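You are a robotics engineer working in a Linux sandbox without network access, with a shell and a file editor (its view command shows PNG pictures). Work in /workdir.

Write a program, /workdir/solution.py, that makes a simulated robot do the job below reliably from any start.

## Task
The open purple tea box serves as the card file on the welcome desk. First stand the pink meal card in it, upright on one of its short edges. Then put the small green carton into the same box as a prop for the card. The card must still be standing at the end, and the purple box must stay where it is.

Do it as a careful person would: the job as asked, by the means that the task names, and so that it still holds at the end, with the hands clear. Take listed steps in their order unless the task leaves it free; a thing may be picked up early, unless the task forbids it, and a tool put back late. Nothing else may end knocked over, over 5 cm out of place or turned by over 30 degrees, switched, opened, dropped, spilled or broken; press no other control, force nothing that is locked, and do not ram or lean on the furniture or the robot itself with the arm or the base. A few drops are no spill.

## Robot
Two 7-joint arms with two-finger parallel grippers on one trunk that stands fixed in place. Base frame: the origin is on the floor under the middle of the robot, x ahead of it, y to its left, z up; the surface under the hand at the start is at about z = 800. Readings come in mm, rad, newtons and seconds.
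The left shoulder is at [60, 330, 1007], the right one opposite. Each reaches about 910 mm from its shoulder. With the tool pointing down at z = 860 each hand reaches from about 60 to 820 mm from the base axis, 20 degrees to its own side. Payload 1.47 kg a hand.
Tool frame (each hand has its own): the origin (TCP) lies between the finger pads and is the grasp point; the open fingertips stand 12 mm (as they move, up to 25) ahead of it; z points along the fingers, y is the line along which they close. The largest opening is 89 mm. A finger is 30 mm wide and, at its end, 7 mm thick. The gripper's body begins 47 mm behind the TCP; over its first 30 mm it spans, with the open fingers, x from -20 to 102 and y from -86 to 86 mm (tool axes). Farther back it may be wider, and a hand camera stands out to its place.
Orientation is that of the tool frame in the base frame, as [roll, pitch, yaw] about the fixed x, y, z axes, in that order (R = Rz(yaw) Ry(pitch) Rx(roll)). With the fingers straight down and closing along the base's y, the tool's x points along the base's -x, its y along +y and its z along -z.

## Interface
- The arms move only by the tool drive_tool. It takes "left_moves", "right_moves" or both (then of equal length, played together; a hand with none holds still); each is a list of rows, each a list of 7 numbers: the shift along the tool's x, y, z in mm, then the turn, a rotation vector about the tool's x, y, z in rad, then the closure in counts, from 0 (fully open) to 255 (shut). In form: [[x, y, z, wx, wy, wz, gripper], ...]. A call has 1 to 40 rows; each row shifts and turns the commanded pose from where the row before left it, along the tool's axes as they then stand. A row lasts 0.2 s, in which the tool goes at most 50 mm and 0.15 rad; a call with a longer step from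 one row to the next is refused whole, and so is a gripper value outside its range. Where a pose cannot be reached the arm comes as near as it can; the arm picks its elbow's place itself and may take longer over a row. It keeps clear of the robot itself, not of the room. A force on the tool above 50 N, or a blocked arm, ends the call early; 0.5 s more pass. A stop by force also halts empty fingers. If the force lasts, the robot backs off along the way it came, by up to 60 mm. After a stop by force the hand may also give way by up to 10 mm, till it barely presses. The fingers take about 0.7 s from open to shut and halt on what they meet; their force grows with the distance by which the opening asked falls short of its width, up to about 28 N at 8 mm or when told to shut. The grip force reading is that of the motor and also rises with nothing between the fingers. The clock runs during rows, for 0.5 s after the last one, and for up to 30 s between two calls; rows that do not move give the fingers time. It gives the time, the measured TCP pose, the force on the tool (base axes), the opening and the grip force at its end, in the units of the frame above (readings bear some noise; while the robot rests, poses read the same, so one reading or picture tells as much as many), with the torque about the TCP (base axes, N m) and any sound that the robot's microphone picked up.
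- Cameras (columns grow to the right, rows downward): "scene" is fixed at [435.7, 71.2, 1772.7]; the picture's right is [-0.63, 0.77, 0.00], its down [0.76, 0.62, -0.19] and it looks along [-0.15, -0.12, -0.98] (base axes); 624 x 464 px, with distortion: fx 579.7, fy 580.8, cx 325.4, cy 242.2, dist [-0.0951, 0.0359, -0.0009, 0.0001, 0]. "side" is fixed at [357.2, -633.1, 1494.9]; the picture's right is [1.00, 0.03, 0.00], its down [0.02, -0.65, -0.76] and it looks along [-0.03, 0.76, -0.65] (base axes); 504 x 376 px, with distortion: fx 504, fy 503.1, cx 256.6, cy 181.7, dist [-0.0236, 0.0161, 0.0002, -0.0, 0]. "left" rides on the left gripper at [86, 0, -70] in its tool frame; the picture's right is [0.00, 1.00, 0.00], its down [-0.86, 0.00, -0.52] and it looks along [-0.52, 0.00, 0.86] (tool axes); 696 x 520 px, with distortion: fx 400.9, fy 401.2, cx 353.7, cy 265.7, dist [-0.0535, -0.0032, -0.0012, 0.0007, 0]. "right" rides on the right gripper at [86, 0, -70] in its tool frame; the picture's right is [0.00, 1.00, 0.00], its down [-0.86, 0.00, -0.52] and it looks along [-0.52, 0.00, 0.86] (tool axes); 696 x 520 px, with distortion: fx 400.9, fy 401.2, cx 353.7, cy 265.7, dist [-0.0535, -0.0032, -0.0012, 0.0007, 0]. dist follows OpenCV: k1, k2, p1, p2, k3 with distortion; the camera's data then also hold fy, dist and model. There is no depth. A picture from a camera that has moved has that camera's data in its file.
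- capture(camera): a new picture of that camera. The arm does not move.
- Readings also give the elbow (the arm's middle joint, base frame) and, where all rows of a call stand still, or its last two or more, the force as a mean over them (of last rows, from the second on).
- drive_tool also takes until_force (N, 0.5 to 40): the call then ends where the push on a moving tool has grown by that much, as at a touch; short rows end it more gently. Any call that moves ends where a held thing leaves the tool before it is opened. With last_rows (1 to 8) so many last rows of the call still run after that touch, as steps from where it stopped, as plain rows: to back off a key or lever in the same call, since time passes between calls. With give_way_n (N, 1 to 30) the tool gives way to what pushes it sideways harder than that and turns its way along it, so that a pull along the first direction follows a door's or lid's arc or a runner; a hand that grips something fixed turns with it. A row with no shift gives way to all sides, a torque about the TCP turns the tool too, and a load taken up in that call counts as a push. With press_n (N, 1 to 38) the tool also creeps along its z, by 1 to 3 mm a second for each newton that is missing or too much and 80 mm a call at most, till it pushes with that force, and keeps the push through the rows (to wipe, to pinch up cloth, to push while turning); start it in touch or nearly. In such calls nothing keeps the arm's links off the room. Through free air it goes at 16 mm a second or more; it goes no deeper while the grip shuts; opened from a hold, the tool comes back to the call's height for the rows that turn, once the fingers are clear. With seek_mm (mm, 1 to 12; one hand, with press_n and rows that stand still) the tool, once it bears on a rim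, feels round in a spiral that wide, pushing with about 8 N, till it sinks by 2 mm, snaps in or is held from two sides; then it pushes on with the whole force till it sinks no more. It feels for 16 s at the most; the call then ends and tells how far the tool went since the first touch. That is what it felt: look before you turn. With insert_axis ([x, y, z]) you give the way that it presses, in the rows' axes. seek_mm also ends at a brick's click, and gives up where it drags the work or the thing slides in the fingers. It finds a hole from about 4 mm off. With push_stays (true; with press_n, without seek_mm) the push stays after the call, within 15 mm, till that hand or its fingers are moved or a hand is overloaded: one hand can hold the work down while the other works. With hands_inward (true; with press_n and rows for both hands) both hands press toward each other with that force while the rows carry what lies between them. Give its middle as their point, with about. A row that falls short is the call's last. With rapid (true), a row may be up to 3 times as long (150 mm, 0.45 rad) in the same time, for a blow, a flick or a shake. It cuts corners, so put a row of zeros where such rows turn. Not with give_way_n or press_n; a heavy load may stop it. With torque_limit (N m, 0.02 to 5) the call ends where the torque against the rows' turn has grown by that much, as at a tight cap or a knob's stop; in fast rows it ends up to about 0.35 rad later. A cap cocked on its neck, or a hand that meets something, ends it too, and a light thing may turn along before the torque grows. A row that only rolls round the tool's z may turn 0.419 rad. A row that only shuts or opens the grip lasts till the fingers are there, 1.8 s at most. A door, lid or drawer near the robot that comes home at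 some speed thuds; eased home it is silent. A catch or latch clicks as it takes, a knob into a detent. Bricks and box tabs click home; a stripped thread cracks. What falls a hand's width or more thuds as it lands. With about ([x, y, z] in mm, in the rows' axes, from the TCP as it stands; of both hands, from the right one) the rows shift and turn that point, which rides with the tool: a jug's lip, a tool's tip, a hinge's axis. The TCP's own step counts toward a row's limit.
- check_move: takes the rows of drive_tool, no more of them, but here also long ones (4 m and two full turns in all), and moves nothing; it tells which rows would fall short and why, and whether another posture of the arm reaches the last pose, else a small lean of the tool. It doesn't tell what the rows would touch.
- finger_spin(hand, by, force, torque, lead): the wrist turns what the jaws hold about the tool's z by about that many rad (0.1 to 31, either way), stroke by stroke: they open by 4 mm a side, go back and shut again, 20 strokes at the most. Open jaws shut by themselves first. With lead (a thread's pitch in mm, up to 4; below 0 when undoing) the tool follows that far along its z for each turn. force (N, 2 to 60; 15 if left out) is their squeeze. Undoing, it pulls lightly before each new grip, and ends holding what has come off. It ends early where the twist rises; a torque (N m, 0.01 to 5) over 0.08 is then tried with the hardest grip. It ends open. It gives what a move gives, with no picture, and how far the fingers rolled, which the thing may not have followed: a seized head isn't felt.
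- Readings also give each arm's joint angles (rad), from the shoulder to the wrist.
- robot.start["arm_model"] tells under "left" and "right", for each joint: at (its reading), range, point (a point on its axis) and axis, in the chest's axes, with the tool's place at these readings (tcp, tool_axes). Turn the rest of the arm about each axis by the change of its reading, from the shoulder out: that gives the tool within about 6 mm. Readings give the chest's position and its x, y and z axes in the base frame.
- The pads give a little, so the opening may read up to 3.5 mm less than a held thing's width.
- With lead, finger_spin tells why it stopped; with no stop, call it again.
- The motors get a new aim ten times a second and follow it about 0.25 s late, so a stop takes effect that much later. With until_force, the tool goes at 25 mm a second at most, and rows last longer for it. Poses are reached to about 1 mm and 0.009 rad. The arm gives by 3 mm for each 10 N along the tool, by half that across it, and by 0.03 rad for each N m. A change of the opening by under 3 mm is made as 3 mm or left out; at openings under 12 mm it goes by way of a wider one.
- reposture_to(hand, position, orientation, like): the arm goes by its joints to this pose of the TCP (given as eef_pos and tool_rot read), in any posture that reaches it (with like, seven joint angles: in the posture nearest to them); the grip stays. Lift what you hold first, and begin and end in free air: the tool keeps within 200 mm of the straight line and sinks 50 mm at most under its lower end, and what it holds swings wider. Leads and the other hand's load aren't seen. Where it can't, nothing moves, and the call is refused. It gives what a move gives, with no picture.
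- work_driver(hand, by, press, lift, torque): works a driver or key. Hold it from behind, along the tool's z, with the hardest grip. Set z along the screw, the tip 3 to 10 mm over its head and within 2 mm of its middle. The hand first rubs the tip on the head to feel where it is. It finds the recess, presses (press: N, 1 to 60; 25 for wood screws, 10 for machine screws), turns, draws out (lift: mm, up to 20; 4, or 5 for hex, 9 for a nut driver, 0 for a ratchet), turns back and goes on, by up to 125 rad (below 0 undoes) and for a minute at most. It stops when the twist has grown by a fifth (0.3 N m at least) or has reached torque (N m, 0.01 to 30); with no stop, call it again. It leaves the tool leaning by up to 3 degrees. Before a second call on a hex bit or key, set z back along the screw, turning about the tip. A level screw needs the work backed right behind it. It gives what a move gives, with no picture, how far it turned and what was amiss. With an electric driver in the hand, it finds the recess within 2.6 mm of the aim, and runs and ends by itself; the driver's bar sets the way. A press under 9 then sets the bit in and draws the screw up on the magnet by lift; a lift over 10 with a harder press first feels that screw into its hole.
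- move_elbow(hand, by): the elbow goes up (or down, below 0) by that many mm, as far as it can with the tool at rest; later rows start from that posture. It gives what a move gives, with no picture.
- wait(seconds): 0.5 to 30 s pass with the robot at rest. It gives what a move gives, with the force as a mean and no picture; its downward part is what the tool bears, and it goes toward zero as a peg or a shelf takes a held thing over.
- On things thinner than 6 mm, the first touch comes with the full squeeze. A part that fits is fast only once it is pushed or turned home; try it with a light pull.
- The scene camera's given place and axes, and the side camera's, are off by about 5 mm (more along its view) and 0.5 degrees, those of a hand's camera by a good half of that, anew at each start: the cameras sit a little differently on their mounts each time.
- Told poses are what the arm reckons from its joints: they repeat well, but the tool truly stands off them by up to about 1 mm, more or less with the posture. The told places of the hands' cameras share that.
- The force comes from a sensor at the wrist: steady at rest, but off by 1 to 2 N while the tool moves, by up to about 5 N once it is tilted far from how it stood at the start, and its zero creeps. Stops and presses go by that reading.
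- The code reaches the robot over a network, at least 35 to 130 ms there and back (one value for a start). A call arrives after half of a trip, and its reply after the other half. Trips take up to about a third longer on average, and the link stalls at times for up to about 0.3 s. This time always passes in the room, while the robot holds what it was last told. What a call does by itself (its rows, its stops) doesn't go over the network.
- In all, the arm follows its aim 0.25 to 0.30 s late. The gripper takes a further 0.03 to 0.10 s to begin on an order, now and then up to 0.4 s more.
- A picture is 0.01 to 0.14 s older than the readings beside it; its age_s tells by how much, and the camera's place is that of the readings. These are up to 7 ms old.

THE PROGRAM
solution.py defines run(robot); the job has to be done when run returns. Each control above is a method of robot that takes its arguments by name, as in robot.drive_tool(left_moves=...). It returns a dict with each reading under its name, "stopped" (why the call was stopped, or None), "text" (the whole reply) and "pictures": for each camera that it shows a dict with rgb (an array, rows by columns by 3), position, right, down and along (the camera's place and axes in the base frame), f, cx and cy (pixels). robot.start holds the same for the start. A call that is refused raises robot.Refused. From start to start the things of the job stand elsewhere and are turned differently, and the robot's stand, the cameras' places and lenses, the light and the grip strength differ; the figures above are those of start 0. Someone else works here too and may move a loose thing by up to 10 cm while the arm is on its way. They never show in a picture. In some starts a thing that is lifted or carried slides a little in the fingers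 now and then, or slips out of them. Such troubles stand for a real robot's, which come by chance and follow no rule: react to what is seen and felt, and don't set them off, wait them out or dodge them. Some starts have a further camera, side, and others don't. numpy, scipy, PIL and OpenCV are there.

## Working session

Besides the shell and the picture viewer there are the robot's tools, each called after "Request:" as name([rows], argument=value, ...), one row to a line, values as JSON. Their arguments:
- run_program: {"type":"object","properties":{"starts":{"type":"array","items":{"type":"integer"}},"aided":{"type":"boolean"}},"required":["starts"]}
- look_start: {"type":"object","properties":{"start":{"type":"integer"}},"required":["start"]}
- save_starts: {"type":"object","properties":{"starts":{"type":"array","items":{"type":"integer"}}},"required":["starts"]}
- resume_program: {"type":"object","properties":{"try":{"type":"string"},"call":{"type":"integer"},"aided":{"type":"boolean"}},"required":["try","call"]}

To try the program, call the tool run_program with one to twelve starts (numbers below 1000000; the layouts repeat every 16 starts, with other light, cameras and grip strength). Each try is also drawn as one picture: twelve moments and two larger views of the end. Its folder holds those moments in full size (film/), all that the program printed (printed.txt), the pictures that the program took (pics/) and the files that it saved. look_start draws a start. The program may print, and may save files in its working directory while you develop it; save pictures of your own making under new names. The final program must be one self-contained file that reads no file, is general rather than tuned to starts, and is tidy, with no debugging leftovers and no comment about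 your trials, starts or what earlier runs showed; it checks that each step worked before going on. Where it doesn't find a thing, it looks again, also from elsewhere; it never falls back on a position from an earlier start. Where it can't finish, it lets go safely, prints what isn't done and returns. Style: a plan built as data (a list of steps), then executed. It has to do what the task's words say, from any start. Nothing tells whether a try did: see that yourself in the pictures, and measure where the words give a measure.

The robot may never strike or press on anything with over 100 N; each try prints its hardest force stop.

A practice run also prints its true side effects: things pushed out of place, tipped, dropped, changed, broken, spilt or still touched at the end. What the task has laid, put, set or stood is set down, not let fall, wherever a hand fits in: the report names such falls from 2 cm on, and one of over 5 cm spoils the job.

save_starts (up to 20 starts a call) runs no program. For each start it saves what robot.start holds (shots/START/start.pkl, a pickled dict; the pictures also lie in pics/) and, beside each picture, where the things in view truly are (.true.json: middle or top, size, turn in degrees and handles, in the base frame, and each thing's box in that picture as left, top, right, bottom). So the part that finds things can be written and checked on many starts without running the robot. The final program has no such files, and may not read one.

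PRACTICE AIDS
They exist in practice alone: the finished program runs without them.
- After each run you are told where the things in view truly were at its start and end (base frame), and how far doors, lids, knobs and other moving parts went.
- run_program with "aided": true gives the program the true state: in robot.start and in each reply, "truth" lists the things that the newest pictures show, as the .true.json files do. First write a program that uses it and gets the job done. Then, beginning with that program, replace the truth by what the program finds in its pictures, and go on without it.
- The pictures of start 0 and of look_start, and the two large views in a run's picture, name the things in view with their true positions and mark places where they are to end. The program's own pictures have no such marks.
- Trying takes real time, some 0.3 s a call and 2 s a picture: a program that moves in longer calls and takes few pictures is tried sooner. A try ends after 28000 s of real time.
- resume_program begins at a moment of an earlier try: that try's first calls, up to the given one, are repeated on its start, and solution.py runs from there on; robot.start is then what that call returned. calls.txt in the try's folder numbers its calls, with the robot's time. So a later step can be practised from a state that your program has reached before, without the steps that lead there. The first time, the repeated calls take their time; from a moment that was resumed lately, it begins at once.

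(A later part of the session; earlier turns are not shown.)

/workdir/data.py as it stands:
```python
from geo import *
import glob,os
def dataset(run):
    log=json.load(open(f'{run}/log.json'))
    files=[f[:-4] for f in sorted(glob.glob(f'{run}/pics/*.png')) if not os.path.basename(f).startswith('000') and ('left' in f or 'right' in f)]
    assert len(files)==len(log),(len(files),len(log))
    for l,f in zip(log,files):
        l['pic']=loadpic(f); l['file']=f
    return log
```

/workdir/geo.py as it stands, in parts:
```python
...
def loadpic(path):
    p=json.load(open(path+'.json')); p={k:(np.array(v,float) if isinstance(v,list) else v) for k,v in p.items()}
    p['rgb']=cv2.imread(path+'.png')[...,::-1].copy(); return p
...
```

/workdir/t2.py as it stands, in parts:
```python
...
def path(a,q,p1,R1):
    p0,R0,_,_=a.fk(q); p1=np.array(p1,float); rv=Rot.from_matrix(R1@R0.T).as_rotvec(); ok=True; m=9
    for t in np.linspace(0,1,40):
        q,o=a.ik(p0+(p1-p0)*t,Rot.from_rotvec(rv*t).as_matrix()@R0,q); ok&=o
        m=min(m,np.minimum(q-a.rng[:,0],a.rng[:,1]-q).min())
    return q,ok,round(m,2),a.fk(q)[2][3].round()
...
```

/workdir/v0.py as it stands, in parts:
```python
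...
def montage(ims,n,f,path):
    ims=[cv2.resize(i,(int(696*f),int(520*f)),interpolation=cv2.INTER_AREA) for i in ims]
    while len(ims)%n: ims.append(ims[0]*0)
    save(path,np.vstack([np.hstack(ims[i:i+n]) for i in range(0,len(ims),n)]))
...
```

Request:
run_program(starts=[0,1,2,3], aided=true)

```text
start 0: the program ran to its end; ended at 332 s after 273 calls; force stops 0; side effects: none; picture: runs/019_start0/film.png
truly, at the start (base frame, mm): meal card middle [316.0, 28.0, 801.0], turned -72.0 degrees; tea box top [531.0, 0.0, 803.0], turned 35.0 degrees; stock cube box middle [459.0, -173.0, 836.0], turned -44.0 degrees; tea box middle [531.0, 0.0, 839.0], turned 35.0 degrees; rubber stamp middle [492.0, 180.0, 839.0], turned -90.0 degrees; ticket tray middle [312.0, -380.0, 810.0], turned -90.0 degrees; coin middle [370.0, 350.0, 805.0], turned 90.0 degrees; guest counter count button middle [690.0, -178.0, 863.0], slid to -0.0 (shut 0.0, open 4.0); guest counter reset button middle [690.0, -136.0, 863.0], slid to -0.0 (shut 0.0, open 4.0); sanitiser pump middle [714.0, 40.0, 964.0], slid to -0.0 (shut 0.0, open 13.0); coin middle [370.0, 400.0, 805.0], turned 90.0 degrees; coin dish middle [370.0, 400.0, 804.0], turned -90.0 degrees; meal ticket printer print button middle [628.0, -405.0, 888.0], slid to -0.0 (shut 0.0, open 4.0)
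truly, at the end (base frame, mm): meal card middle [537.0, 36.0, 866.0], turned -56.0 degrees; stock cube box middle [523.0, 3.0, 839.0], turned 34.0 degrees; tea box middle [533.0, 4.0, 839.0], turned 34.0 degrees; ticket tray middle [312.0, -380.0, 810.0], turned -90.0 degrees; coin middle [370.0, 350.0, 805.0], turned 90.0 degrees; coin middle [370.0, 400.0, 805.0], turned 90.0 degrees; coin dish middle [370.0, 400.0, 804.0], turned -90.0 degrees; coin middle [370.0, 450.0, 805.0], turned 90.0 degrees; rubber stamp middle [492.0, 180.0, 839.0], turned -90.0 degrees; meal ticket printer print button middle [628.0, -405.0, 888.0], slid to -0.0 (shut 0.0, open 4.0); meal ticket printer lid middle [716.0, -380.0, 892.0], turned to -0.0 degrees (shut 0.0, open 100.0)
truly, parts that move: guest counter count button slides from 0 (shut) to 4 (open) mm: -0 at the start, -0 to -0 on the way, -0 at the end; guest counter reset button slides from 0 (shut) to 4 (open) mm: -0 at the start, -0 to -0 on the way, -0 at the end; sanitiser pump slides from 0 (shut) to 13 (open) mm: -0 at the start, -0 to -0 on the way, -0 at the end; meal ticket printer print button slides from 0 (shut) to 4 (open) mm: -0 at the start, -0 to -0 on the way, -0 at the end; meal ticket printer lid turns from 0 (shut) to 100 (open) degrees: -0 at the start, -0 to -0 on the way, -0 at the end; top welcome desk drawer slides from 0 (shut) to 468 (open) mm: 0 at the start, 0 to 0 on the way, 0 at the end
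check the card: the card does not stand in the box
check the card: the card leaves no room for the carton
The card stands in the box, and the carton props it.

start 1: the program ran to its end; ended at 199 s after 213 calls; force stops 0; side effects: none; picture: runs/019_start1/film.png
truly, at the start (base frame, mm): meal card middle [336.0, 91.0, 801.0], turned -178.0 degrees; tea box top [595.0, 54.0, 803.0], turned 179.0 degrees; stock cube box middle [385.0, -20.0, 836.0], turned 110.0 degrees; tea box middle [595.0, 54.0, 839.0], turned 179.0 degrees; coin middle [370.0, 350.0, 805.0], turned 90.0 degrees; rubber stamp middle [530.0, 314.0, 839.0], turned -90.0 degrees; coin middle [370.0, 400.0, 805.0], turned 90.0 degrees; coin dish middle [370.0, 400.0, 804.0], turned -90.0 degrees; coin middle [370.0, 450.0, 805.0], turned 90.0 degrees; ticket tray middle [350.0, -246.0, 810.0], turned -90.0 degrees; sanitiser pump middle [714.0, 40.0, 964.0], slid to -0.0 (shut 0.0, open 13.0); guest counter reset button middle [690.0, -136.0, 863.0], slid to -0.0 (shut 0.0, open 4.0); guest counter count button middle [690.0, -178.0, 863.0], slid to -0.0 (shut 0.0, open 4.0); ticket roll middle [710.0, 340.0, 829.0], turned 90.0 degrees
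truly, at the end (base frame, mm): meal card middle [263.0, 109.0, 801.0], turned -155.0 degrees; tea box top [595.0, 54.0, 803.0], turned 179.0 degrees; stock cube box middle [385.0, -20.0, 836.0], turned 110.0 degrees; tea box middle [595.0, 54.0, 839.0], turned 179.0 degrees; coin middle [370.0, 350.0, 805.0], turned 90.0 degrees; coin middle [370.0, 400.0, 805.0], turned 90.0 degrees; coin dish middle [370.0, 400.0, 804.0], turned -90.0 degrees; coin middle [370.0, 450.0, 805.0], turned 90.0 degrees; ticket tray middle [350.0, -246.0, 810.0], turned -90.0 degrees; rubber stamp middle [530.0, 314.0, 839.0], turned -90.0 degrees; meal ticket printer print button middle [628.0, -405.0, 888.0], slid to -0.0 (shut 0.0, open 4.0); meal ticket printer lid middle [716.0, -380.0, 892.0], turned to -0.0 degrees (shut 0.0, open 100.0)
truly, parts that move: sanitiser pump slides from 0 (shut) to 13 (open) mm: -0 at the start, -0 to -0 on the way, -0 at the end; guest counter reset button slides from 0 (shut) to 4 (open) mm: -0 at the start, -0 to -0 on the way, -0 at the end; guest counter count button slides from 0 (shut) to 4 (open) mm: -0 at the start, -0 to -0 on the way, -0 at the end; meal ticket printer print button slides from 0 (shut) to 4 (open) mm: -0 at the start, -0 to -0 on the way, -0 at the end; meal ticket printer lid turns from 0 (shut) to 100 (open) degrees: -0 at the start, -0 to -0 on the way, -0 at the end; top welcome desk drawer slides from 0 (shut) to 468 (open) mm: 0 at the start, 0 to 0 on the way, 0 at the end
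pick up the card: the left hand cannot get to [174.  67. 887.]
pick up the card: the left hand cannot get to [174.  67. 887.]
pick up the card: the left hand cannot get to [174.  67. 887.]
pick up the card: the left hand cannot get to [174.  67. 887.]
pick up the card: the left hand cannot get to [174.  67. 887.]
Not done: pick up the card; stand the card in the box; check the card; pick up the carton; put the carton in the box; check the result; take the hands away

start 2: the program ran to its end; ended at 169 s after 190 calls; force stops 0; side effects: none; picture: runs/019_start2/film.png
truly, at the start (base frame, mm): meal card middle [404.0, 126.0, 801.0], turned -83.0 degrees; tea box top [527.0, 102.0, 803.0], turned -72.0 degrees; stock cube box middle [458.0, -122.0, 836.0], turned 18.0 degrees; tea box middle [527.0, 102.0, 839.0], turned -72.0 degrees; ticket tray middle [350.0, -249.0, 810.0], turned -90.0 degrees; guest counter count button middle [690.0, -128.0, 863.0], slid to -0.0 (shut 0.0, open 4.0); guest counter reset button middle [690.0, -86.0, 863.0], slid to -0.0 (shut 0.0, open 4.0); meal ticket printer print button middle [628.0, -355.0, 888.0], slid to -0.0 (shut 0.0, open 4.0); rubber stamp middle [530.0, 311.0, 839.0], turned -90.0 degrees; sanitiser pump middle [714.0, 90.0, 964.0], slid to -0.0 (shut 0.0, open 13.0); coin middle [370.0, 400.0, 805.0], turned 90.0 degrees; coin middle [370.0, 450.0, 805.0], turned 90.0 degrees; meal ticket printer lid middle [716.0, -330.0, 892.0], turned to -0.0 degrees (shut 0.0, open 100.0)
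truly, at the end (base frame, mm): meal card middle [263.0, 161.0, 801.0], turned 27.0 degrees; tea box top [527.0, 102.0, 803.0], turned -72.0 degrees; stock cube box middle [458.0, -122.0, 836.0], turned 18.0 degrees; tea box middle [527.0, 102.0, 839.0], turned -72.0 degrees; coin middle [370.0, 400.0, 805.0], turned 90.0 degrees; coin middle [370.0, 450.0, 805.0], turned 90.0 degrees; coin dish middle [370.0, 450.0, 804.0], turned -90.0 degrees; ticket tray middle [350.0, -249.0, 810.0], turned -90.0 degrees; coin middle [370.0, 500.0, 805.0], turned 90.0 degrees; rubber stamp middle [530.0, 311.0, 839.0], turned -90.0 degrees; meal ticket printer print button middle [628.0, -355.0, 888.0], slid to -0.0 (shut 0.0, open 4.0); meal ticket printer lid middle [716.0, -330.0, 892.0], turned to -0.0 degrees (shut 0.0, open 100.0)
truly, parts that move: guest counter count button slides from 0 (shut) to 4 (open) mm: -0 at the start, -0 to -0 on the way, -0 at the end; guest counter reset button slides from 0 (shut) to 4 (open) mm: -0 at the start, -0 to -0 on the way, -0 at the end; meal ticket printer print button slides from 0 (shut) to 4 (open) mm: -0 at the start, -0 to -0 on the way, -0 at the end; sanitiser pump slides from 0 (shut) to 13 (open) mm: -0 at the start, -0 to -0 on the way, -0 at the end; meal ticket printer lid turns from 0 (shut) to 100 (open) degrees: -0 at the start, -0 to -0 on the way, -0 at the end; top welcome desk drawer slides from 0 (shut) to 468 (open) mm: 0 at the start, 0 to 0 on the way, 0 at the end
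pick up the card: the left hand cannot get to [176. 117. 887.]
pick up the card: the left hand cannot get to [176. 117. 887.]
pick up the card: the left hand cannot get to [176. 118. 887.]
pick up the card: the left hand cannot get to [176. 117. 887.]
pick up the card: the left hand cannot get to [176. 117. 887.]
Not done: pick up the card; stand the card in the box; check the card; pick up the carton; put the carton in the box; check the result; take the hands away

start 3: the program ran to its end; ended at 322 s after 296 calls; force stops 0; side effects: tea box was pushed out of place; picture: runs/019_start3/film.png
truly, at the start (base frame, mm): meal card middle [376.0, 58.0, 801.0], turned 26.0 degrees; tea box top [562.0, 28.0, 803.0], turned -94.0 degrees; stock cube box middle [494.0, -159.0, 836.0], turned 36.0 degrees; tea box middle [562.0, 28.0, 839.0], turned -94.0 degrees; rubber stamp middle [580.0, 251.0, 839.0], turned -90.0 degrees; ticket tray middle [400.0, -309.0, 810.0], turned -90.0 degrees; sanitiser pump middle [764.0, 140.0, 964.0], slid to -0.0 (shut 0.0, open 13.0); meal ticket printer print button middle [678.0, -305.0, 888.0], slid to -0.0 (shut 0.0, open 4.0); coin middle [420.0, 450.0, 805.0], turned 90.0 degrees
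truly, at the end (base frame, mm): meal card middle [485.0, 14.0, 866.0], turned -4.0 degrees; stock cube box middle [509.0, 37.0, 839.0], turned 86.0 degrees; tea box middle [511.0, 32.0, 839.0], turned -94.0 degrees; ticket tray middle [400.0, -309.0, 810.0], turned -90.0 degrees; coin middle [420.0, 450.0, 805.0], turned 90.0 degrees; coin dish middle [420.0, 500.0, 804.0], turned -90.0 degrees; rubber stamp middle [580.0, 251.0, 839.0], turned -90.0 degrees; meal ticket printer print button middle [678.0, -305.0, 888.0], slid to -0.0 (shut 0.0, open 4.0)
truly, parts that move: sanitiser pump slides from 0 (shut) to 13 (open) mm: -0 at the start, -0 to -0 on the way, -0 at the end; meal ticket printer print button slides from 0 (shut) to 4 (open) mm: -0 at the start, -0 to -0 on the way, -0 at the end; guest counter reset button slides from 0 (shut) to 4 (open) mm: -0 at the start, -0 to -0 on the way, -0 at the end; guest counter count button slides from 0 (shut) to 4 (open) mm: -0 at the start, -0 to -0 on the way, -0 at the end; top welcome desk drawer slides from 0 (shut) to 468 (open) mm: 0 at the start, 0 to 0 on the way, 0 at the end; meal ticket printer lid turns from 0 (shut) to 100 (open) degrees: -0 at the start, -0 to -0 on the way, -0 at the end; right welcome desk door turns from 0 (shut) to 108 (open) degrees: 0 at the start, 0 to 0 on the way, 0 at the end
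check the card: the card leaves no room for the carton
stand the card in the box: the box is not where it was
check the card: the card does not stand in the box
bring the card within grasp: the card does not come into view
The box stands 53 mm from where it was first seen.
The card stands in the box, and the carton props it.
```

```bash
cd /workdir && cat > lg.sh <<'EOF'
#!/bin/sh
# usage: lg.sh run from-pattern [lines]
grep -v capture runs/$1/debug.txt | awk -v p="$2" '$0~p{f=1} f' | sed 's/stopped in row/row/; s/(left hand)//; s/(right hand)//; s/{.until_force.: /{u/; s/{.press_n.: /{p/' | cut -c1-${4:-200} | head -${3:-80}
EOF
chmod +x lg.sh; ./lg.sh 019_start0 "STEP stand the card" 110
```

```text
STEP stand the card in the box call 141 real 306
  best_seat left [18.  0.  1.  0.] (0.8s)
    143 l 6  t 146.0 [530.1, 15.4, 1024.1] w 2.2 F [-0.1, 0.1, 0.0] el 1281 
      fit box [531.5   0.1 839. ] [ 0.   0.  35.1] [[216.0, 54.0, 0.0]] True
  confirm box [531.5   0.1 839. ] [ 0.   0.  35.1] TRUE [531.0, 0.0, 839.0] 35.0 tilt 0 (0.0s)
  card_slip [-0.1  0.   0. ] [0.  0.5 0. ] TRUE [533.0, 10.0, 965.0] -54.0 tilt 96 (0.0s)
    146 l 1  t 147.3 [530.8, 15.7, 1025.8] w 2.2 F [0.3, -0.1, 0.0] el 1281 
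    147 l 30 {u2} t 154.0 [528.5, 35.9, 939.4] w 2.2 F [0.1, -0.2, 0.1] el 1281 
    148 l 13 {u2} t 156.9 [528.4, 36.1, 926.7] w 2.2 F [0.1, -0.3, 0.1] el 1279 row 12 : TOUCH
    149 l 2  t 158.2 [528.4, 36.1, 926.7] w 20.0 F [0.1, -0.3, -0.2] el 1279 
    151 l 6  t 160.2 [524.7, 40.0, 976.3] w 20.0 F [0.0, -0.5, -0.3] el 1286 
STEP check the card call 151 real 354
    153 l 2  t 161.4 [524.7, 40.0, 1005.0] w 20.0 F [-0.1, -0.4, -0.2] el 1288 
    155 l 5  t 163.2 [516.2, -0.5, 1039.9] w 88.8 F [0.3, -0.2, -0.2] el 1270 
    158 l 40  t 172.2 [522.5, 11.9, 1039.6] w 88.8 F [0.1, 0.3, 0.0] el 1272 
    159 l 1  t 173.1 [522.5, 11.8, 1039.6] w 88.8 F [0.6, -0.5, -0.3] el 1272 
      fit box [531.6  -0.4 839. ] [ 0.   0.  34.6] [[216.0, 75.0, 0.0], [153.0, 63.0, 0.0]] True
  confirm box [531.6  -0.4 839. ] [ 0.   0.  34.6] TRUE [531.0, 0.0, 839.0] 35.0 tilt 0 (0.0s)
  inspect_box None inside False TRUE [533.0, 32.0, 866.0] -55.0 tilt 97 carton TRUE [459.0, -173.0, 836.0] -44.0 tilt 0 (25.9s)
TROUBLE the card does not stand in the box
STEP bring the card within grasp call 160 real 379
    162 l 1  t 176.7 [523.5, 11.7, 1039.8] w 88.8 F [0.1, -0.1, -0.1] el 1271 
    165 l 40  t 185.7 [517.2, 0.6, 1039.5] w 88.8 F [0.3, -0.2, -0.2] el 1270 
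    166 l 1  t 186.6 [517.2, 0.5, 1039.6] w 88.8 F [0.0, 0.6, 0.0] el 1270 
      fit box [531.5  -0.4 839. ] [ 0.   0.  34.6] [[159.0, 69.0, 0.0], [219.0, 78.0, 0.0]] True
  confirm box [531.5  -0.4 839. ] [ 0.   0.  34.6] TRUE [531.0, 0.0, 839.0] 35.0 tilt 0 (0.0s)
  inspect_box foot [  5.8   5.9 -35. ] lean [-0.1 13.3] inside False TRUE [533.0, 32.0, 866.0] -55.0 tilt 97 carton TRUE [459.0, -173.0, 836.0] -44.0 tilt 0 (25.2s)
STEP pick up the card call 167 real 405
    169 l 6  t 191.4 [511.0, 40.1, 1004.5] w 29.6 F [0.1, -0.1, -0.2] el 1297 
    171 l 1  t 192.4 [510.3, 39.0, 968.9] w 29.6 F [0.5, 0.5, -0.1] el 1295 
    172 l 12 {u2} t 195.5 [517.1, 31.1, 924.7] w 29.6 F [0.1, -0.1, 0.2] el 1288 
    173 l 2  t 197.0 [517.2, 31.0, 924.7] w 7.0 F [0.1, 0.0, 0.3] el 1288 
    174 l 2  t 198.3 [517.2, 31.0, 924.7] w 2.2 F [0.2, 0.0, 0.3] el 1288 
    176 l 11  t 201.3 [504.0, 50.2, 1022.0] w 2.2 F [-0.4, 0.0, -0.6] el 1300 
STEP stand the card in the box call 176 real 434
  best_seat left [19.  0.  1.  0.] (0.5s)
    178 l 2  t 203.2 [531.7, 15.2, 1025.1] w 2.2 F [0.0, 0.4, -0.3] el 1280 
      fit box [531.    0.4 839. ] [ 0.  0. 35.] [[222.0, 72.0, 0.0]] True
  confirm box [531.    0.4 839. ] [ 0.  0. 35.] TRUE [531.0, 0.0, 839.0] 35.0 tilt 0 (0.0s)
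  card_slip [2.  0.  0.1] [ 0.  -7.8  0. ] TRUE [546.0, 18.0, 966.0] -52.0 tilt 96 (0.0s)
    181 l 2  t 204.6 [532.2, 17.1, 1025.5] w 2.2 F [0.2, -0.1, -0.3] el 1274 
    182 l 30 {u2} t 211.3 [530.2, 37.4, 936.4] w 2.2 F [-0.1, 0.0, -0.3] el 1273 
    183 l 11 {u2} t 213.1 [529.6, 37.4, 931.1] w 2.2 F [0.0, 0.0, 0.0] el 1273 row 6 : TOUCH
    184 l 2  t 214.6 [529.6, 37.4, 931.1] w 20.0 F [0.0, 0.0, -0.2] el 1273 
    186 l 6  t 216.6 [532.9, 45.8, 980.0] w 20.0 F [-0.2, 0.0, -0.9] el 1278 
STEP check the card call 186 real 470
    188 l 1  t 217.6 [532.7, 46.6, 1004.7] w 20.0 F [0.0, -0.1, -0.1] el 1280 
    190 l 5  t 219.4 [515.6, 0.5, 1039.8] w 88.4 F [-0.1, 0.5, -0.4] el 1272 
    193 l 40  t 228.4 [521.8, 11.8, 1039.9] w 88.4 F [-0.1, 0.2, -0.1] el 1273 
    194 l 1  t 229.3 [522.7, 12.4, 1039.9] w 88.4 F [0.3, 0.0, -0.1] el 1273 
      fit box [534.    2.3 839. ] [ 0.   0.  33.5] [[222.0, 72.0, 0.0], [153.0, 51.0, 0.0]] True
  confirm box [534.    2.3 839. ] [ 0.   0.  33.5] TRUE [533.0, 3.0, 839.0] 34.0 tilt 0 (0.0s)
  inspect_box foot [ 11.6  16.8 -37.5] lean [0.2 7.9] inside False TRUE [530.0, 30.0, 866.0] -57.0 tilt 97 carton TRUE [459.0, -173.0, 836.0] -44.0 tilt 0 (20.9s)
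TROUBLE the card leaves no room for the carton
STEP bring the card within grasp call 195 real 491
    197 l 1  t 230.6 [525.2, 14.6, 1040.3] w 88.4 F [0.0, 0.4, -0.3] el 1272 
    200 l 8  t 233.1 [539.2, 15.6, 1040.2] w 88.4 F [-0.2, 0.2, -0.2] el 1266 
      fit box [533.   2. 839.] [ 0.  0. 34.] [[165.0, 42.0, 0.0], [207.0, 48.0, 0.0]] True
  confirm box [533.   2. 839.] [ 0.  0. 34.] TRUE [533.0, 3.0, 839.0] 34.0 tilt 0 (0.0s)
  inspect_box foot [ 14.4  16.5 -35.4] lean [-0.9  8.2] inside False TRUE [530.0, 30.0, 866.0] -57.0 tilt 97 carton TRUE [459.0, -173.0, 836.0] -44.0 tilt 0 (8.1s)
STEP pick up the card call 201 real 499
    203 l 29  t 240.7 [520.9, 42.2, 1005.6] w 29.6 F [0.4, -0.1, -0.3] el 1292 
    205 l 1  t 241.7 [520.2, 42.3, 971.7] w 29.6 F [0.8, -0.7, -0.4] el 1290 
    206 l 12 {u2} t 244.8 [524.5, 37.2, 926.3] w 29.6 F [0.2, 0.5, -0.1] el 1283 
    207 l 2  t 246.0 [524.6, 37.3, 926.4] w 7.0 F [0.2, 0.5, -0.1] el 1283 
    208 l 2  t 247.3 [524.6, 37.3, 926.3] w 2.2 F [0.1, 0.4, -0.2] el 1283 
    210 l 11  t 250.3 [515.4, 47.7, 1026.4] w 2.2 F [0.0, 0.0, -0.8] el 1294 
STEP stand the card in the box call 210 real 535
  best_seat left [18.4  0.   1.   0. ] (0.6s)
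    212 l 1  t 252.0 [533.4, 18.0, 1025.0] w 2.2 F [0.8, -0.1, 0.1] el 1281 
      fit box [532.1   3.7 839. ] [ 0.  0. 34.] [[210.0, 75.0, 0.0]] True
  confirm box [532.1   3.7 839. ] [ 0.  0. 34.] TRUE [533.0, 4.0, 839.0] 34.0 tilt 0 (0.0s)
  card_slip [-0.4  0.   0. ] [0.  1.5 0. ] TRUE [536.0, 13.0, 964.0] -63.0 tilt 96 (0.0s)
    215 l 1  t 253.2 [531.6, 18.8, 1025.4] w 2.2 F [0.2, 0.2, -0.2] el 1282 
    216 l 30 {u2} t 259.9 [529.7, 39.7, 939.3] w 2.2 F [-0.2, -0.1, -0.2] el 1281 
    217 l 13 {u2} t 262.7 [530.7, 39.9, 927.2] w 2.2 F [0.2, 0.1, 0.4] el 1279 row 11 : TOUCH
    218 l 2  t 264.0 [530.7, 39.9, 927.3] w 20.0 F [0.1, 0.2, -0.1] el 1279 
    220 l 6  t 266.0 [526.1, 44.0, 977.4] w 20.0 F [0.2, -0.1, -0.5] el 1287 
STEP check the card call 220 real 576
    222 l 2  t 267.2 [525.5, 44.8, 1004.9] w 20.0 F [0.3, 0.1, -0.3] el 1289 
    224 l 5  t 269.1 [527.0, -9.2, 1039.7] w 88.8 F [0.1, 0.2, -0.6] el 1264 
    227 l 8  t 271.6 [540.4, -8.4, 1040.1] w 88.8 F [0.1, -0.1, -0.4] el 1257 
      fit box [532.2   4.8 839. ] [ 0.   0.  33.6] [[126.0, 78.0, 0.0], [96.0, 45.0, 0.0]] True
  confirm box [532.2   4.8 839. ] [ 0.   0.  33.6] TRUE [533.0, 4.0, 839.0] 34.0 tilt 0 (0.0s)
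  inspect_box foot [ 21.4  21.2 -37.2] lean [-0.3  4.5] inside False TRUE [536.0, 37.0, 866.0] -56.0 tilt 96 carton TRUE [459.0, -173.0, 836.0] -44.0 tilt 0 (11.3s)
STEP pick up the carton call 228 real 587
    230 l 11  t 275.1 [329.8, 360.4, 1119.2] w 88.8 F [0.2, -0.2, 0.0] el 1256 
    232 r 7  t 277.3 [453.2, -159.8, 1025.0] w 88.8 F [0.3, -0.2, 0.0] el 1304 
    235 r 13  t 281.1 [474.4, -168.9, 1024.5] w 88.8 F [-0.3, -0.6, 0.1] el 1304 
  locate carton [ 459.8 -173.2  836. ] [  0.    0.  134.7] TRUE [459.0, -173.0, 836.0] -44.0 tilt 0 (18.1s)
    238 r 15  t 285.9 [439.4, -152.5, 1005.2] w 40.3 F [-0.1, -0.5, 0.2] el 1304 
    240 r 2  t 287.1 [438.5, -153.0, 935.4] w 40.3 F [0.2, -0.6, 0.2] el 1304 
      fit carton [ 459.4 -171.9  836. ] [  0.    0.  135.9] [[156.0, 15.0, 0.0]] True
  confirm carton [ 459.4 -171.9  836. ] [  0.    0.  135.9] TRUE [459.0, -173.0, 836.0] -44.0 tilt 0 (0.0s)
    243 r 2  t 288.5 [438.3, -151.7, 908.8] w 40.3 F [-0.1, -0.9, 0.3] el 1304 
    244 r 6 {u2} t 290.4 [438.3, -152.0, 885.6] w 40.3 F [-0.1, -0.7, 0.3] el 1303 
    245 r 2  t 291.7 [438.3, -152.0, 885.7] w 27.4 F [0.2, -0.7, 0.2] el 1303 
    246 r 2  t 292.9 [438.3, -152.0, 885.7] w 24.4 F [-0.1, -1.0, 0.1] el 1303 
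    247 r 2  t 293.9 [438.3, -152.0, 885.7] w 23.7 F [-0.3, -0.7, 0.6] el 1303 
    250 r 10  t 296.9 [437.9, -152.5, 1026.0] w 23.7 F [0.0, -0.7, -0.4] el 1304 
  take_carton right 0 (30.6s)
STEP put the carton in the box call 250 real 637
    252 r 11  t 300.2 [498.3, -13.3, 1026.2] w 23.7 F [-0.2, -0.7, -0.8] el 1282 
      fit box [534.4   3.9 839. ] [ 0.   0.  32.6] [[150.0, 45.0, 0.0]] True
  confirm box [534.4   3.9 839. ] [ 0.   0.  32.6] TRUE [533.0, 4.0, 839.0] 34.0 tilt 0 (0.0s)
  slip [ 1.   0.  -0.6] [ 0.  -0.4  0. ] TRUE [523.0, 4.0, 977.0] 34.0 tilt 0 (0.0s)
    255 r 4  t 302.0 [500.3, -13.4, 978.1] w 23.7 F [-0.2, -0.7, -0.5] el 1278 
      fit box [534.1   4.9 839. ] [ 0.   0.  34.8] [[111.0, 51.0, 0.0]] True
  confirm box [534.1   4.9 839. ] [ 0.   0.  34.8] TRUE [533.0, 4.0, 839.0] 34.0 tilt 0 (0.0s)
  slip [ 1.6  0.  -1. ] [ 0.  -0.3  0. ] TRUE [524.0, 3.0, 928.0] 32.0 tilt 0 (0.0s)
```

```bash
cd /workdir && ./lg.sh 019_start3 "STEP stand the card" 62; cat v0.py | head -30; ls runs/019_start0/pics | tail -32 | tr '\n' ' '
```

```text
STEP stand the card in the box call 118 real 224
  best_seat left [11.4  3.1  1.   0. ] (0.6s)
    120 l 8  t 109.8 [549.5, 37.3, 1025.7] w 2.3 F [0.1, 0.3, -0.3] el 1279 
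      fit box [561.6  28.1 839. ] [  0.    0.  -93.9] [[222.0, 69.0, 0.0]] True
  confirm box [561.6  28.1 839. ] [  0.    0.  -93.9] TRUE [562.0, 28.0, 839.0] -94.0 tilt 0 (0.0s)
  card_slip [-0.1  0.   0. ] [0.  0.5 0. ] TRUE [556.0, 37.0, 963.0] -2.0 tilt 96 (0.0s)
    123 l 1  t 110.9 [549.4, 37.2, 1024.8] w 2.3 F [0.0, 0.0, -0.5] el 1279 
    124 l 30 {u2} t 117.6 [532.4, 47.7, 938.3] w 2.3 F [0.0, 0.2, -0.2] el 1281 
    125 l 13 {u2} t 120.3 [532.1, 47.8, 928.3] w 2.3 F [-0.1, -0.1, -0.1] el 1280 row 10 : TOUCH
    126 l 2  t 121.5 [532.1, 47.8, 928.3] w 20.0 F [0.1, -0.1, -0.1] el 1280 
    128 l 6  t 123.4 [526.4, 47.3, 977.6] w 20.0 F [0.1, 0.3, -0.2] el 1286 
STEP check the card call 128 real 268
    130 l 2  t 124.5 [526.2, 46.9, 1004.9] w 20.0 F [0.2, 0.1, -0.6] el 1288 
    132 l 5  t 126.4 [569.4, 15.6, 1039.8] w 88.8 F [0.1, 0.3, -0.1] el 1249 
    135 l 8  t 128.8 [576.2, 27.3, 1039.8] w 88.8 F [0.1, 0.2, 0.1] el 1249 
      fit box [560.7  28.  839. ] [  0.    0.  -94.2] [[198.0, 75.0, 0.0], [114.0, 39.0, 0.0]] True
  confirm box [560.7  28.  839. ] [  0.    0.  -94.2] TRUE [562.0, 28.0, 839.0] -94.0 tilt 0 (0.0s)
  inspect_box foot [-15.5 -36.7 -37.2] lean [-1.4  2.6] inside False TRUE [538.0, 49.0, 866.0] -4.0 tilt 96 carton TRUE [494.0, -159.0, 836.0] 36.0 tilt 0 (11.7s)
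TROUBLE the card leaves no room for the carton
STEP bring the card within grasp call 136 real 280
    138 l 1  t 129.9 [576.1, 27.1, 1039.9] w 88.8 F [0.0, 0.2, -0.1] el 1248 
    141 l 8  t 132.3 [569.9, 39.3, 1039.8] w 88.8 F [0.2, 0.5, 0.0] el 1257 
      fit box [560.5  27.3 839. ] [  0.    0.  -94.3] [[147.0, 78.0, 0.0], [204.0, 57.0, 0.0]] True
  confirm box [560.5  27.3 839. ] [  0.    0.  -94.3] TRUE [562.0, 28.0, 839.0] -94.0 tilt 0 (0.0s)
  inspect_box foot [ -9.8 -55.8 -35. ] lean [-4.4 11.3] inside False TRUE [538.0, 49.0, 866.0] -4.0 tilt 96 carton TRUE [494.0, -159.0, 836.0] 36.0 tilt 0 (8.3s)
STEP pick up the card call 142 real 288
    144 l 20  t 138.4 [539.6, 51.3, 1004.6] w 29.7 F [0.1, 0.5, -0.5] el 1255 
    146 l 1  t 139.3 [539.7, 51.1, 968.8] w 29.7 F [0.2, 0.3, -0.4] el 1254 
    147 l 12 {u2} t 143.2 [530.7, 49.3, 925.7] w 29.7 F [0.0, 0.4, -0.1] el 1254 
    148 l 2  t 144.6 [531.5, 49.3, 927.2] w 8.5 F [1.1, 0.2, 2.8] el 1254 
    149 l 2  t 145.8 [531.1, 48.8, 925.2] w 2.3 F [0.1, 0.1, -0.5] el 1254 
    151 l 10  t 148.5 [551.0, 54.9, 1022.5] w 2.3 F [-0.2, 0.5, -0.1] el 1247 
STEP stand the card in the box call 151 real 322
  best_seat left [13.8  3.1  1.   0. ] (0.5s)
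    153 l 3  t 150.3 [548.2, 36.3, 1024.9] w 2.3 F [0.3, 0.0, -0.3] el 1279 
      fit box [561.6  27.2 839. ] [  0.    0.  -93.6] [[108.0, 0.0, 0.0]] False
TROUBLE the box is not where it was
STEP bring the card within grasp call 154 real 328
STEP pick up the card call 154 real 328
STEP stand the card in the box call 154 real 328
  search box [519.5  36.1 839. ] (2.3s)
    158 l 1  t 151.6 [520.4, 21.2, 1025.9] w 2.3 F [0.0, 0.5, -0.1] el 1276 
    161 l 13  t 155.0 [525.4, 24.5, 1024.3] w 2.3 F [-0.1, 0.3, -0.3] el 1275 
  locate box [513.6  33.  839. ] [ 0.  0. 86.] TRUE [511.0, 32.0, 839.0] -94.0 tilt 0 (17.1s)
    164 l 12  t 159.0 [514.6, 47.5, 1025.3] w 2.3 F [0.0, 0.1, 0.0] el 1284 
      fit box [514.8  31.3 839. ] [ 0.   0.  85.7] [[180.0, 54.0, 0.0]] True
  confirm box [514.8  31.3 839. ] [ 0.   0.  85.7] TRUE [511.0, 32.0, 839.0] -94.0 tilt 0 (0.0s)
  best_seat left [13.8  3.1  1.   3.1] (28.6s)
    167 l 1  t 160.8 [498.1, 38.9, 1025.8] w 2.3 F [0.5, 0.3, -0.1] el 1294 
      fit box [510.5  30.4 839. ] [  0.   0. -94.] [[219.0, 45.0, 0.0]] True
  confirm box [510.5  30.4 839. ] [  0.   0. -94.] TRUE [511.0, 32.0, 839.0] -94.0 tilt 0 (0.0s)
  card_slip [1.1 0.  0. ] [ 0.  -4.3  0. ] TRUE [504.0, 35.0, 965.0] -39.0 tilt 84 (0.0s)
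    170 l 1  t 162.0 [498.4, 38.8, 1025.5] w 2.3 F [0.0, 0.3, 0.2] el 1291 
    171 l 30 {u2} t 168.6 [481.6, 49.1, 939.2] w 2.3 F [0.3, -0.1, 0.1] el 1292 
    172 l 13 {u2} t 171.6 [481.3, 48.4, 926.5] w 2.3 F [0.5, 0.0, 0.6] el 1291 row 12 : TOUCH
    173 l 2  t 172.8 [481.3, 48.4, 926.4] w 20.0 F [0.5, 0.2, 0.2] el 1291 
    175 l 6  t 174.7 [475.4, 45.1, 976.1] w 20.0 F [0.0, -0.1, 0.4] el 1296 
STEP check the card call 175 real 398
    177 l 2  t 175.8 [475.6, 45.2, 1004.9] w 20.0 F [0.2, 0.1, -0.1] el 1297 
    179 l 5  t 177.5 [503.2, 43.7, 1039.9] w 88.8 F [0.3, 0.1, -0.1] el 1287 
    182 l 40  t 186.4 [495.4, 31.8, 1039.0] w 88.8 F [0.5, 0.1, -0.2] el 1287 
    183 l 1  t 187.2 [495.4, 31.8, 1039.1] w 88.8 F [0.0, 0.0, 0.3] el 1287 
from data import *
exec(open('src/a_head.py').read()+open('src/b_vision.py').read())
def overlay(v):
    im=gam(np.uint8(v.rgb),.7)//2
    for k,c in (('pink',(255,0,128)),('purple',(0,128,255)),('green',(0,255,0))): im[v.colours[k]]=c
    return im
def montage(ims,n,f,path):
    ims=[cv2.resize(i,(int(696*f),int(520*f)),interpolation=cv2.INTER_AREA) for i in ims]
    while len(ims)%n: ims.append(ims[0]*0)
    save(path,np.vstack([np.hstack(ims[i:i+n]) for i in range(0,len(ims),n)]))
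if __name__=='__main__':
    ims=[]
    for S in (0,1,3,6,8,10):
        D=dataset(f'runs/013_start{S}')
        f=sorted(glob.glob(f'runs/013_start{S}/pics/*scene.png'))[-1][:-4]
        ims+=[overlay(View(loadpic(f)))]+[overlay(View(D[i]['pic'])) for i in (1,3,6,-6,-3)]
    montage(ims,6,.42,'pics/masks.png')
202_left.json 202_left.png 215_left.json 215_left.png 220_left.json 220_left.png 223_left.json 223_left.png 226_left.json 226_left.png 239_left.json 239_left.png 252_left.json 252_left.png 255_left.json 255_left.png 261_right.json 261_right.png 264_right.json 264_right.png 269_right.json 269_right.png 277_right.json 277_right.png 282_right.json 282_right.png 285_right.json 285_right.png 298_right.json 298_right.png 302_right.json 302_right.png 
```

```bash
cd /workdir && cat geo.py | head -40; cat > pc.py <<'EOF'
import glob,re,os
def pics(run):
    """call number -> picture path (without extension)"""
    calls=[int(l.split()[0]) for l in open(f'runs/{run}/calls.txt') if 'capture' in l]
    files=[f[:-4] for f in sorted(glob.glob(f'runs/{run}/pics/*.png'),key=lambda f:int(os.path.basename(f).split('_')[0])) if not os.path.basename(f).startswith('000')]
    assert len(calls)==len(files),(len(calls),len(files))
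    return dict(zip(calls,files))
EOF
python - <<'EOF'
from pc import *
from v0 import *
P=pics('019_start0'); Q=pics('019_start3')
print({k:v.split('/')[-1] for k,v in P.items() if k>140})
fs=[P[k] for k in (156,160,191,195,225,228)]+[Q[k] for k in (133,136,142)]
montage([loadpic(f)['rgb'] for f in fs],3,.75,'pics/m.png')
EOF
```

```text
import numpy as np, cv2, pickle, json
def load(s): return pickle.load(open(f'shots/{s}/start.pkl','rb'))
def loadpic(path):
    p=json.load(open(path+'.json')); p={k:(np.array(v,float) if isinstance(v,list) else v) for k,v in p.items()}
    p['rgb']=cv2.imread(path+'.png')[...,::-1].copy(); return p
def proj(p,P):
    P=np.asarray(P,float); d=P-p['position']
    z=d@p['along']; x=d@p['right']/z; y=d@p['down']/z
    k1,k2,p1,p2,k3=p.get('dist',[0]*5); r=x*x+y*y
    g=1+k1*r+k2*r*r+k3*r**3
    xd=x*g+2*p1*x*y+p2*(r+2*x*x); yd=y*g+p1*(r+2*y*y)+2*p2*x*y
    u=p['f']*xd+p['cx']; v=p.get('fy',p['f'])*yd+p['cy']
    bad=(z<1)|(r>2.0)
    return np.stack([np.where(bad,-1e4,u),np.where(bad,-1e4,v)],-1)
def ray(p,uv):
    K=np.array([[p['f'],0,p['cx']],[0,p['fy'],p['cy']],[0,0,1.]])
    n=cv2.undistortPoints(np.asarray(uv,float).reshape(-1,1,2),K,np.array(p['dist'],float)).reshape(-1,2)
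    return n[:,:1]*p['right']+n[:,1:]*p['down']+p['along']
def onz(p,uv,z):
    r=ray(p,uv); return p['position']+r*((z-p['position'][2])/r[:,2:])
def ortho(p,z,x0,x1,y0,y1,s=1.0,grid=50):
    xs=np.arange(x1,x0,-s); ys=np.arange(y1,y0,-s)
    X,Y=np.meshgrid(xs,ys,indexing='ij')
    uv=proj(p,np.stack([X,Y,np.full_like(X,z)],-1)).astype(np.float32)
    im=cv2.remap(p['rgb'],uv[...,0],uv[...,1],cv2.INTER_LINEAR)
    if grid:
        for x in np.arange(np.ceil(x0/grid)*grid,x1,grid):
            r=int((x1-x)/s); im[min(r,len(xs)-1),::4]=(0,255,255); cv2.putText(im,str(int(x)),(0,r),0,.35,(255,255,0))
        for y in np.arange(np.ceil(y0/grid)*grid,y1,grid):
            c=int((y1-y)/s); im[::4,min(c,len(ys)-1)]=(0,255,255); cv2.putText(im,str(int(y)),(c,10),0,.35,(255,255,0))
    return im
def save(path,im): cv2.imwrite(path,np.ascontiguousarray(im[...,::-1]))
def gam(im,g=0.6): return (255*(im/255.)**g).astype(np.uint8)
{144: '162_left', 156: '176_left', 160: '181_left', 163: '184_left', 167: '189_left', 179: '202_left', 191: '215_left', 195: '220_left', 198: '223_left', 201: '226_left', 213: '239_left', 225: '252_left', 228: '255_left', 233: '261_right', 236: '264_right', 241: '269_right', 248: '277_right', 253: '282_right', 256: '285_right', 268: '298_right', 271: '302_right'}
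```

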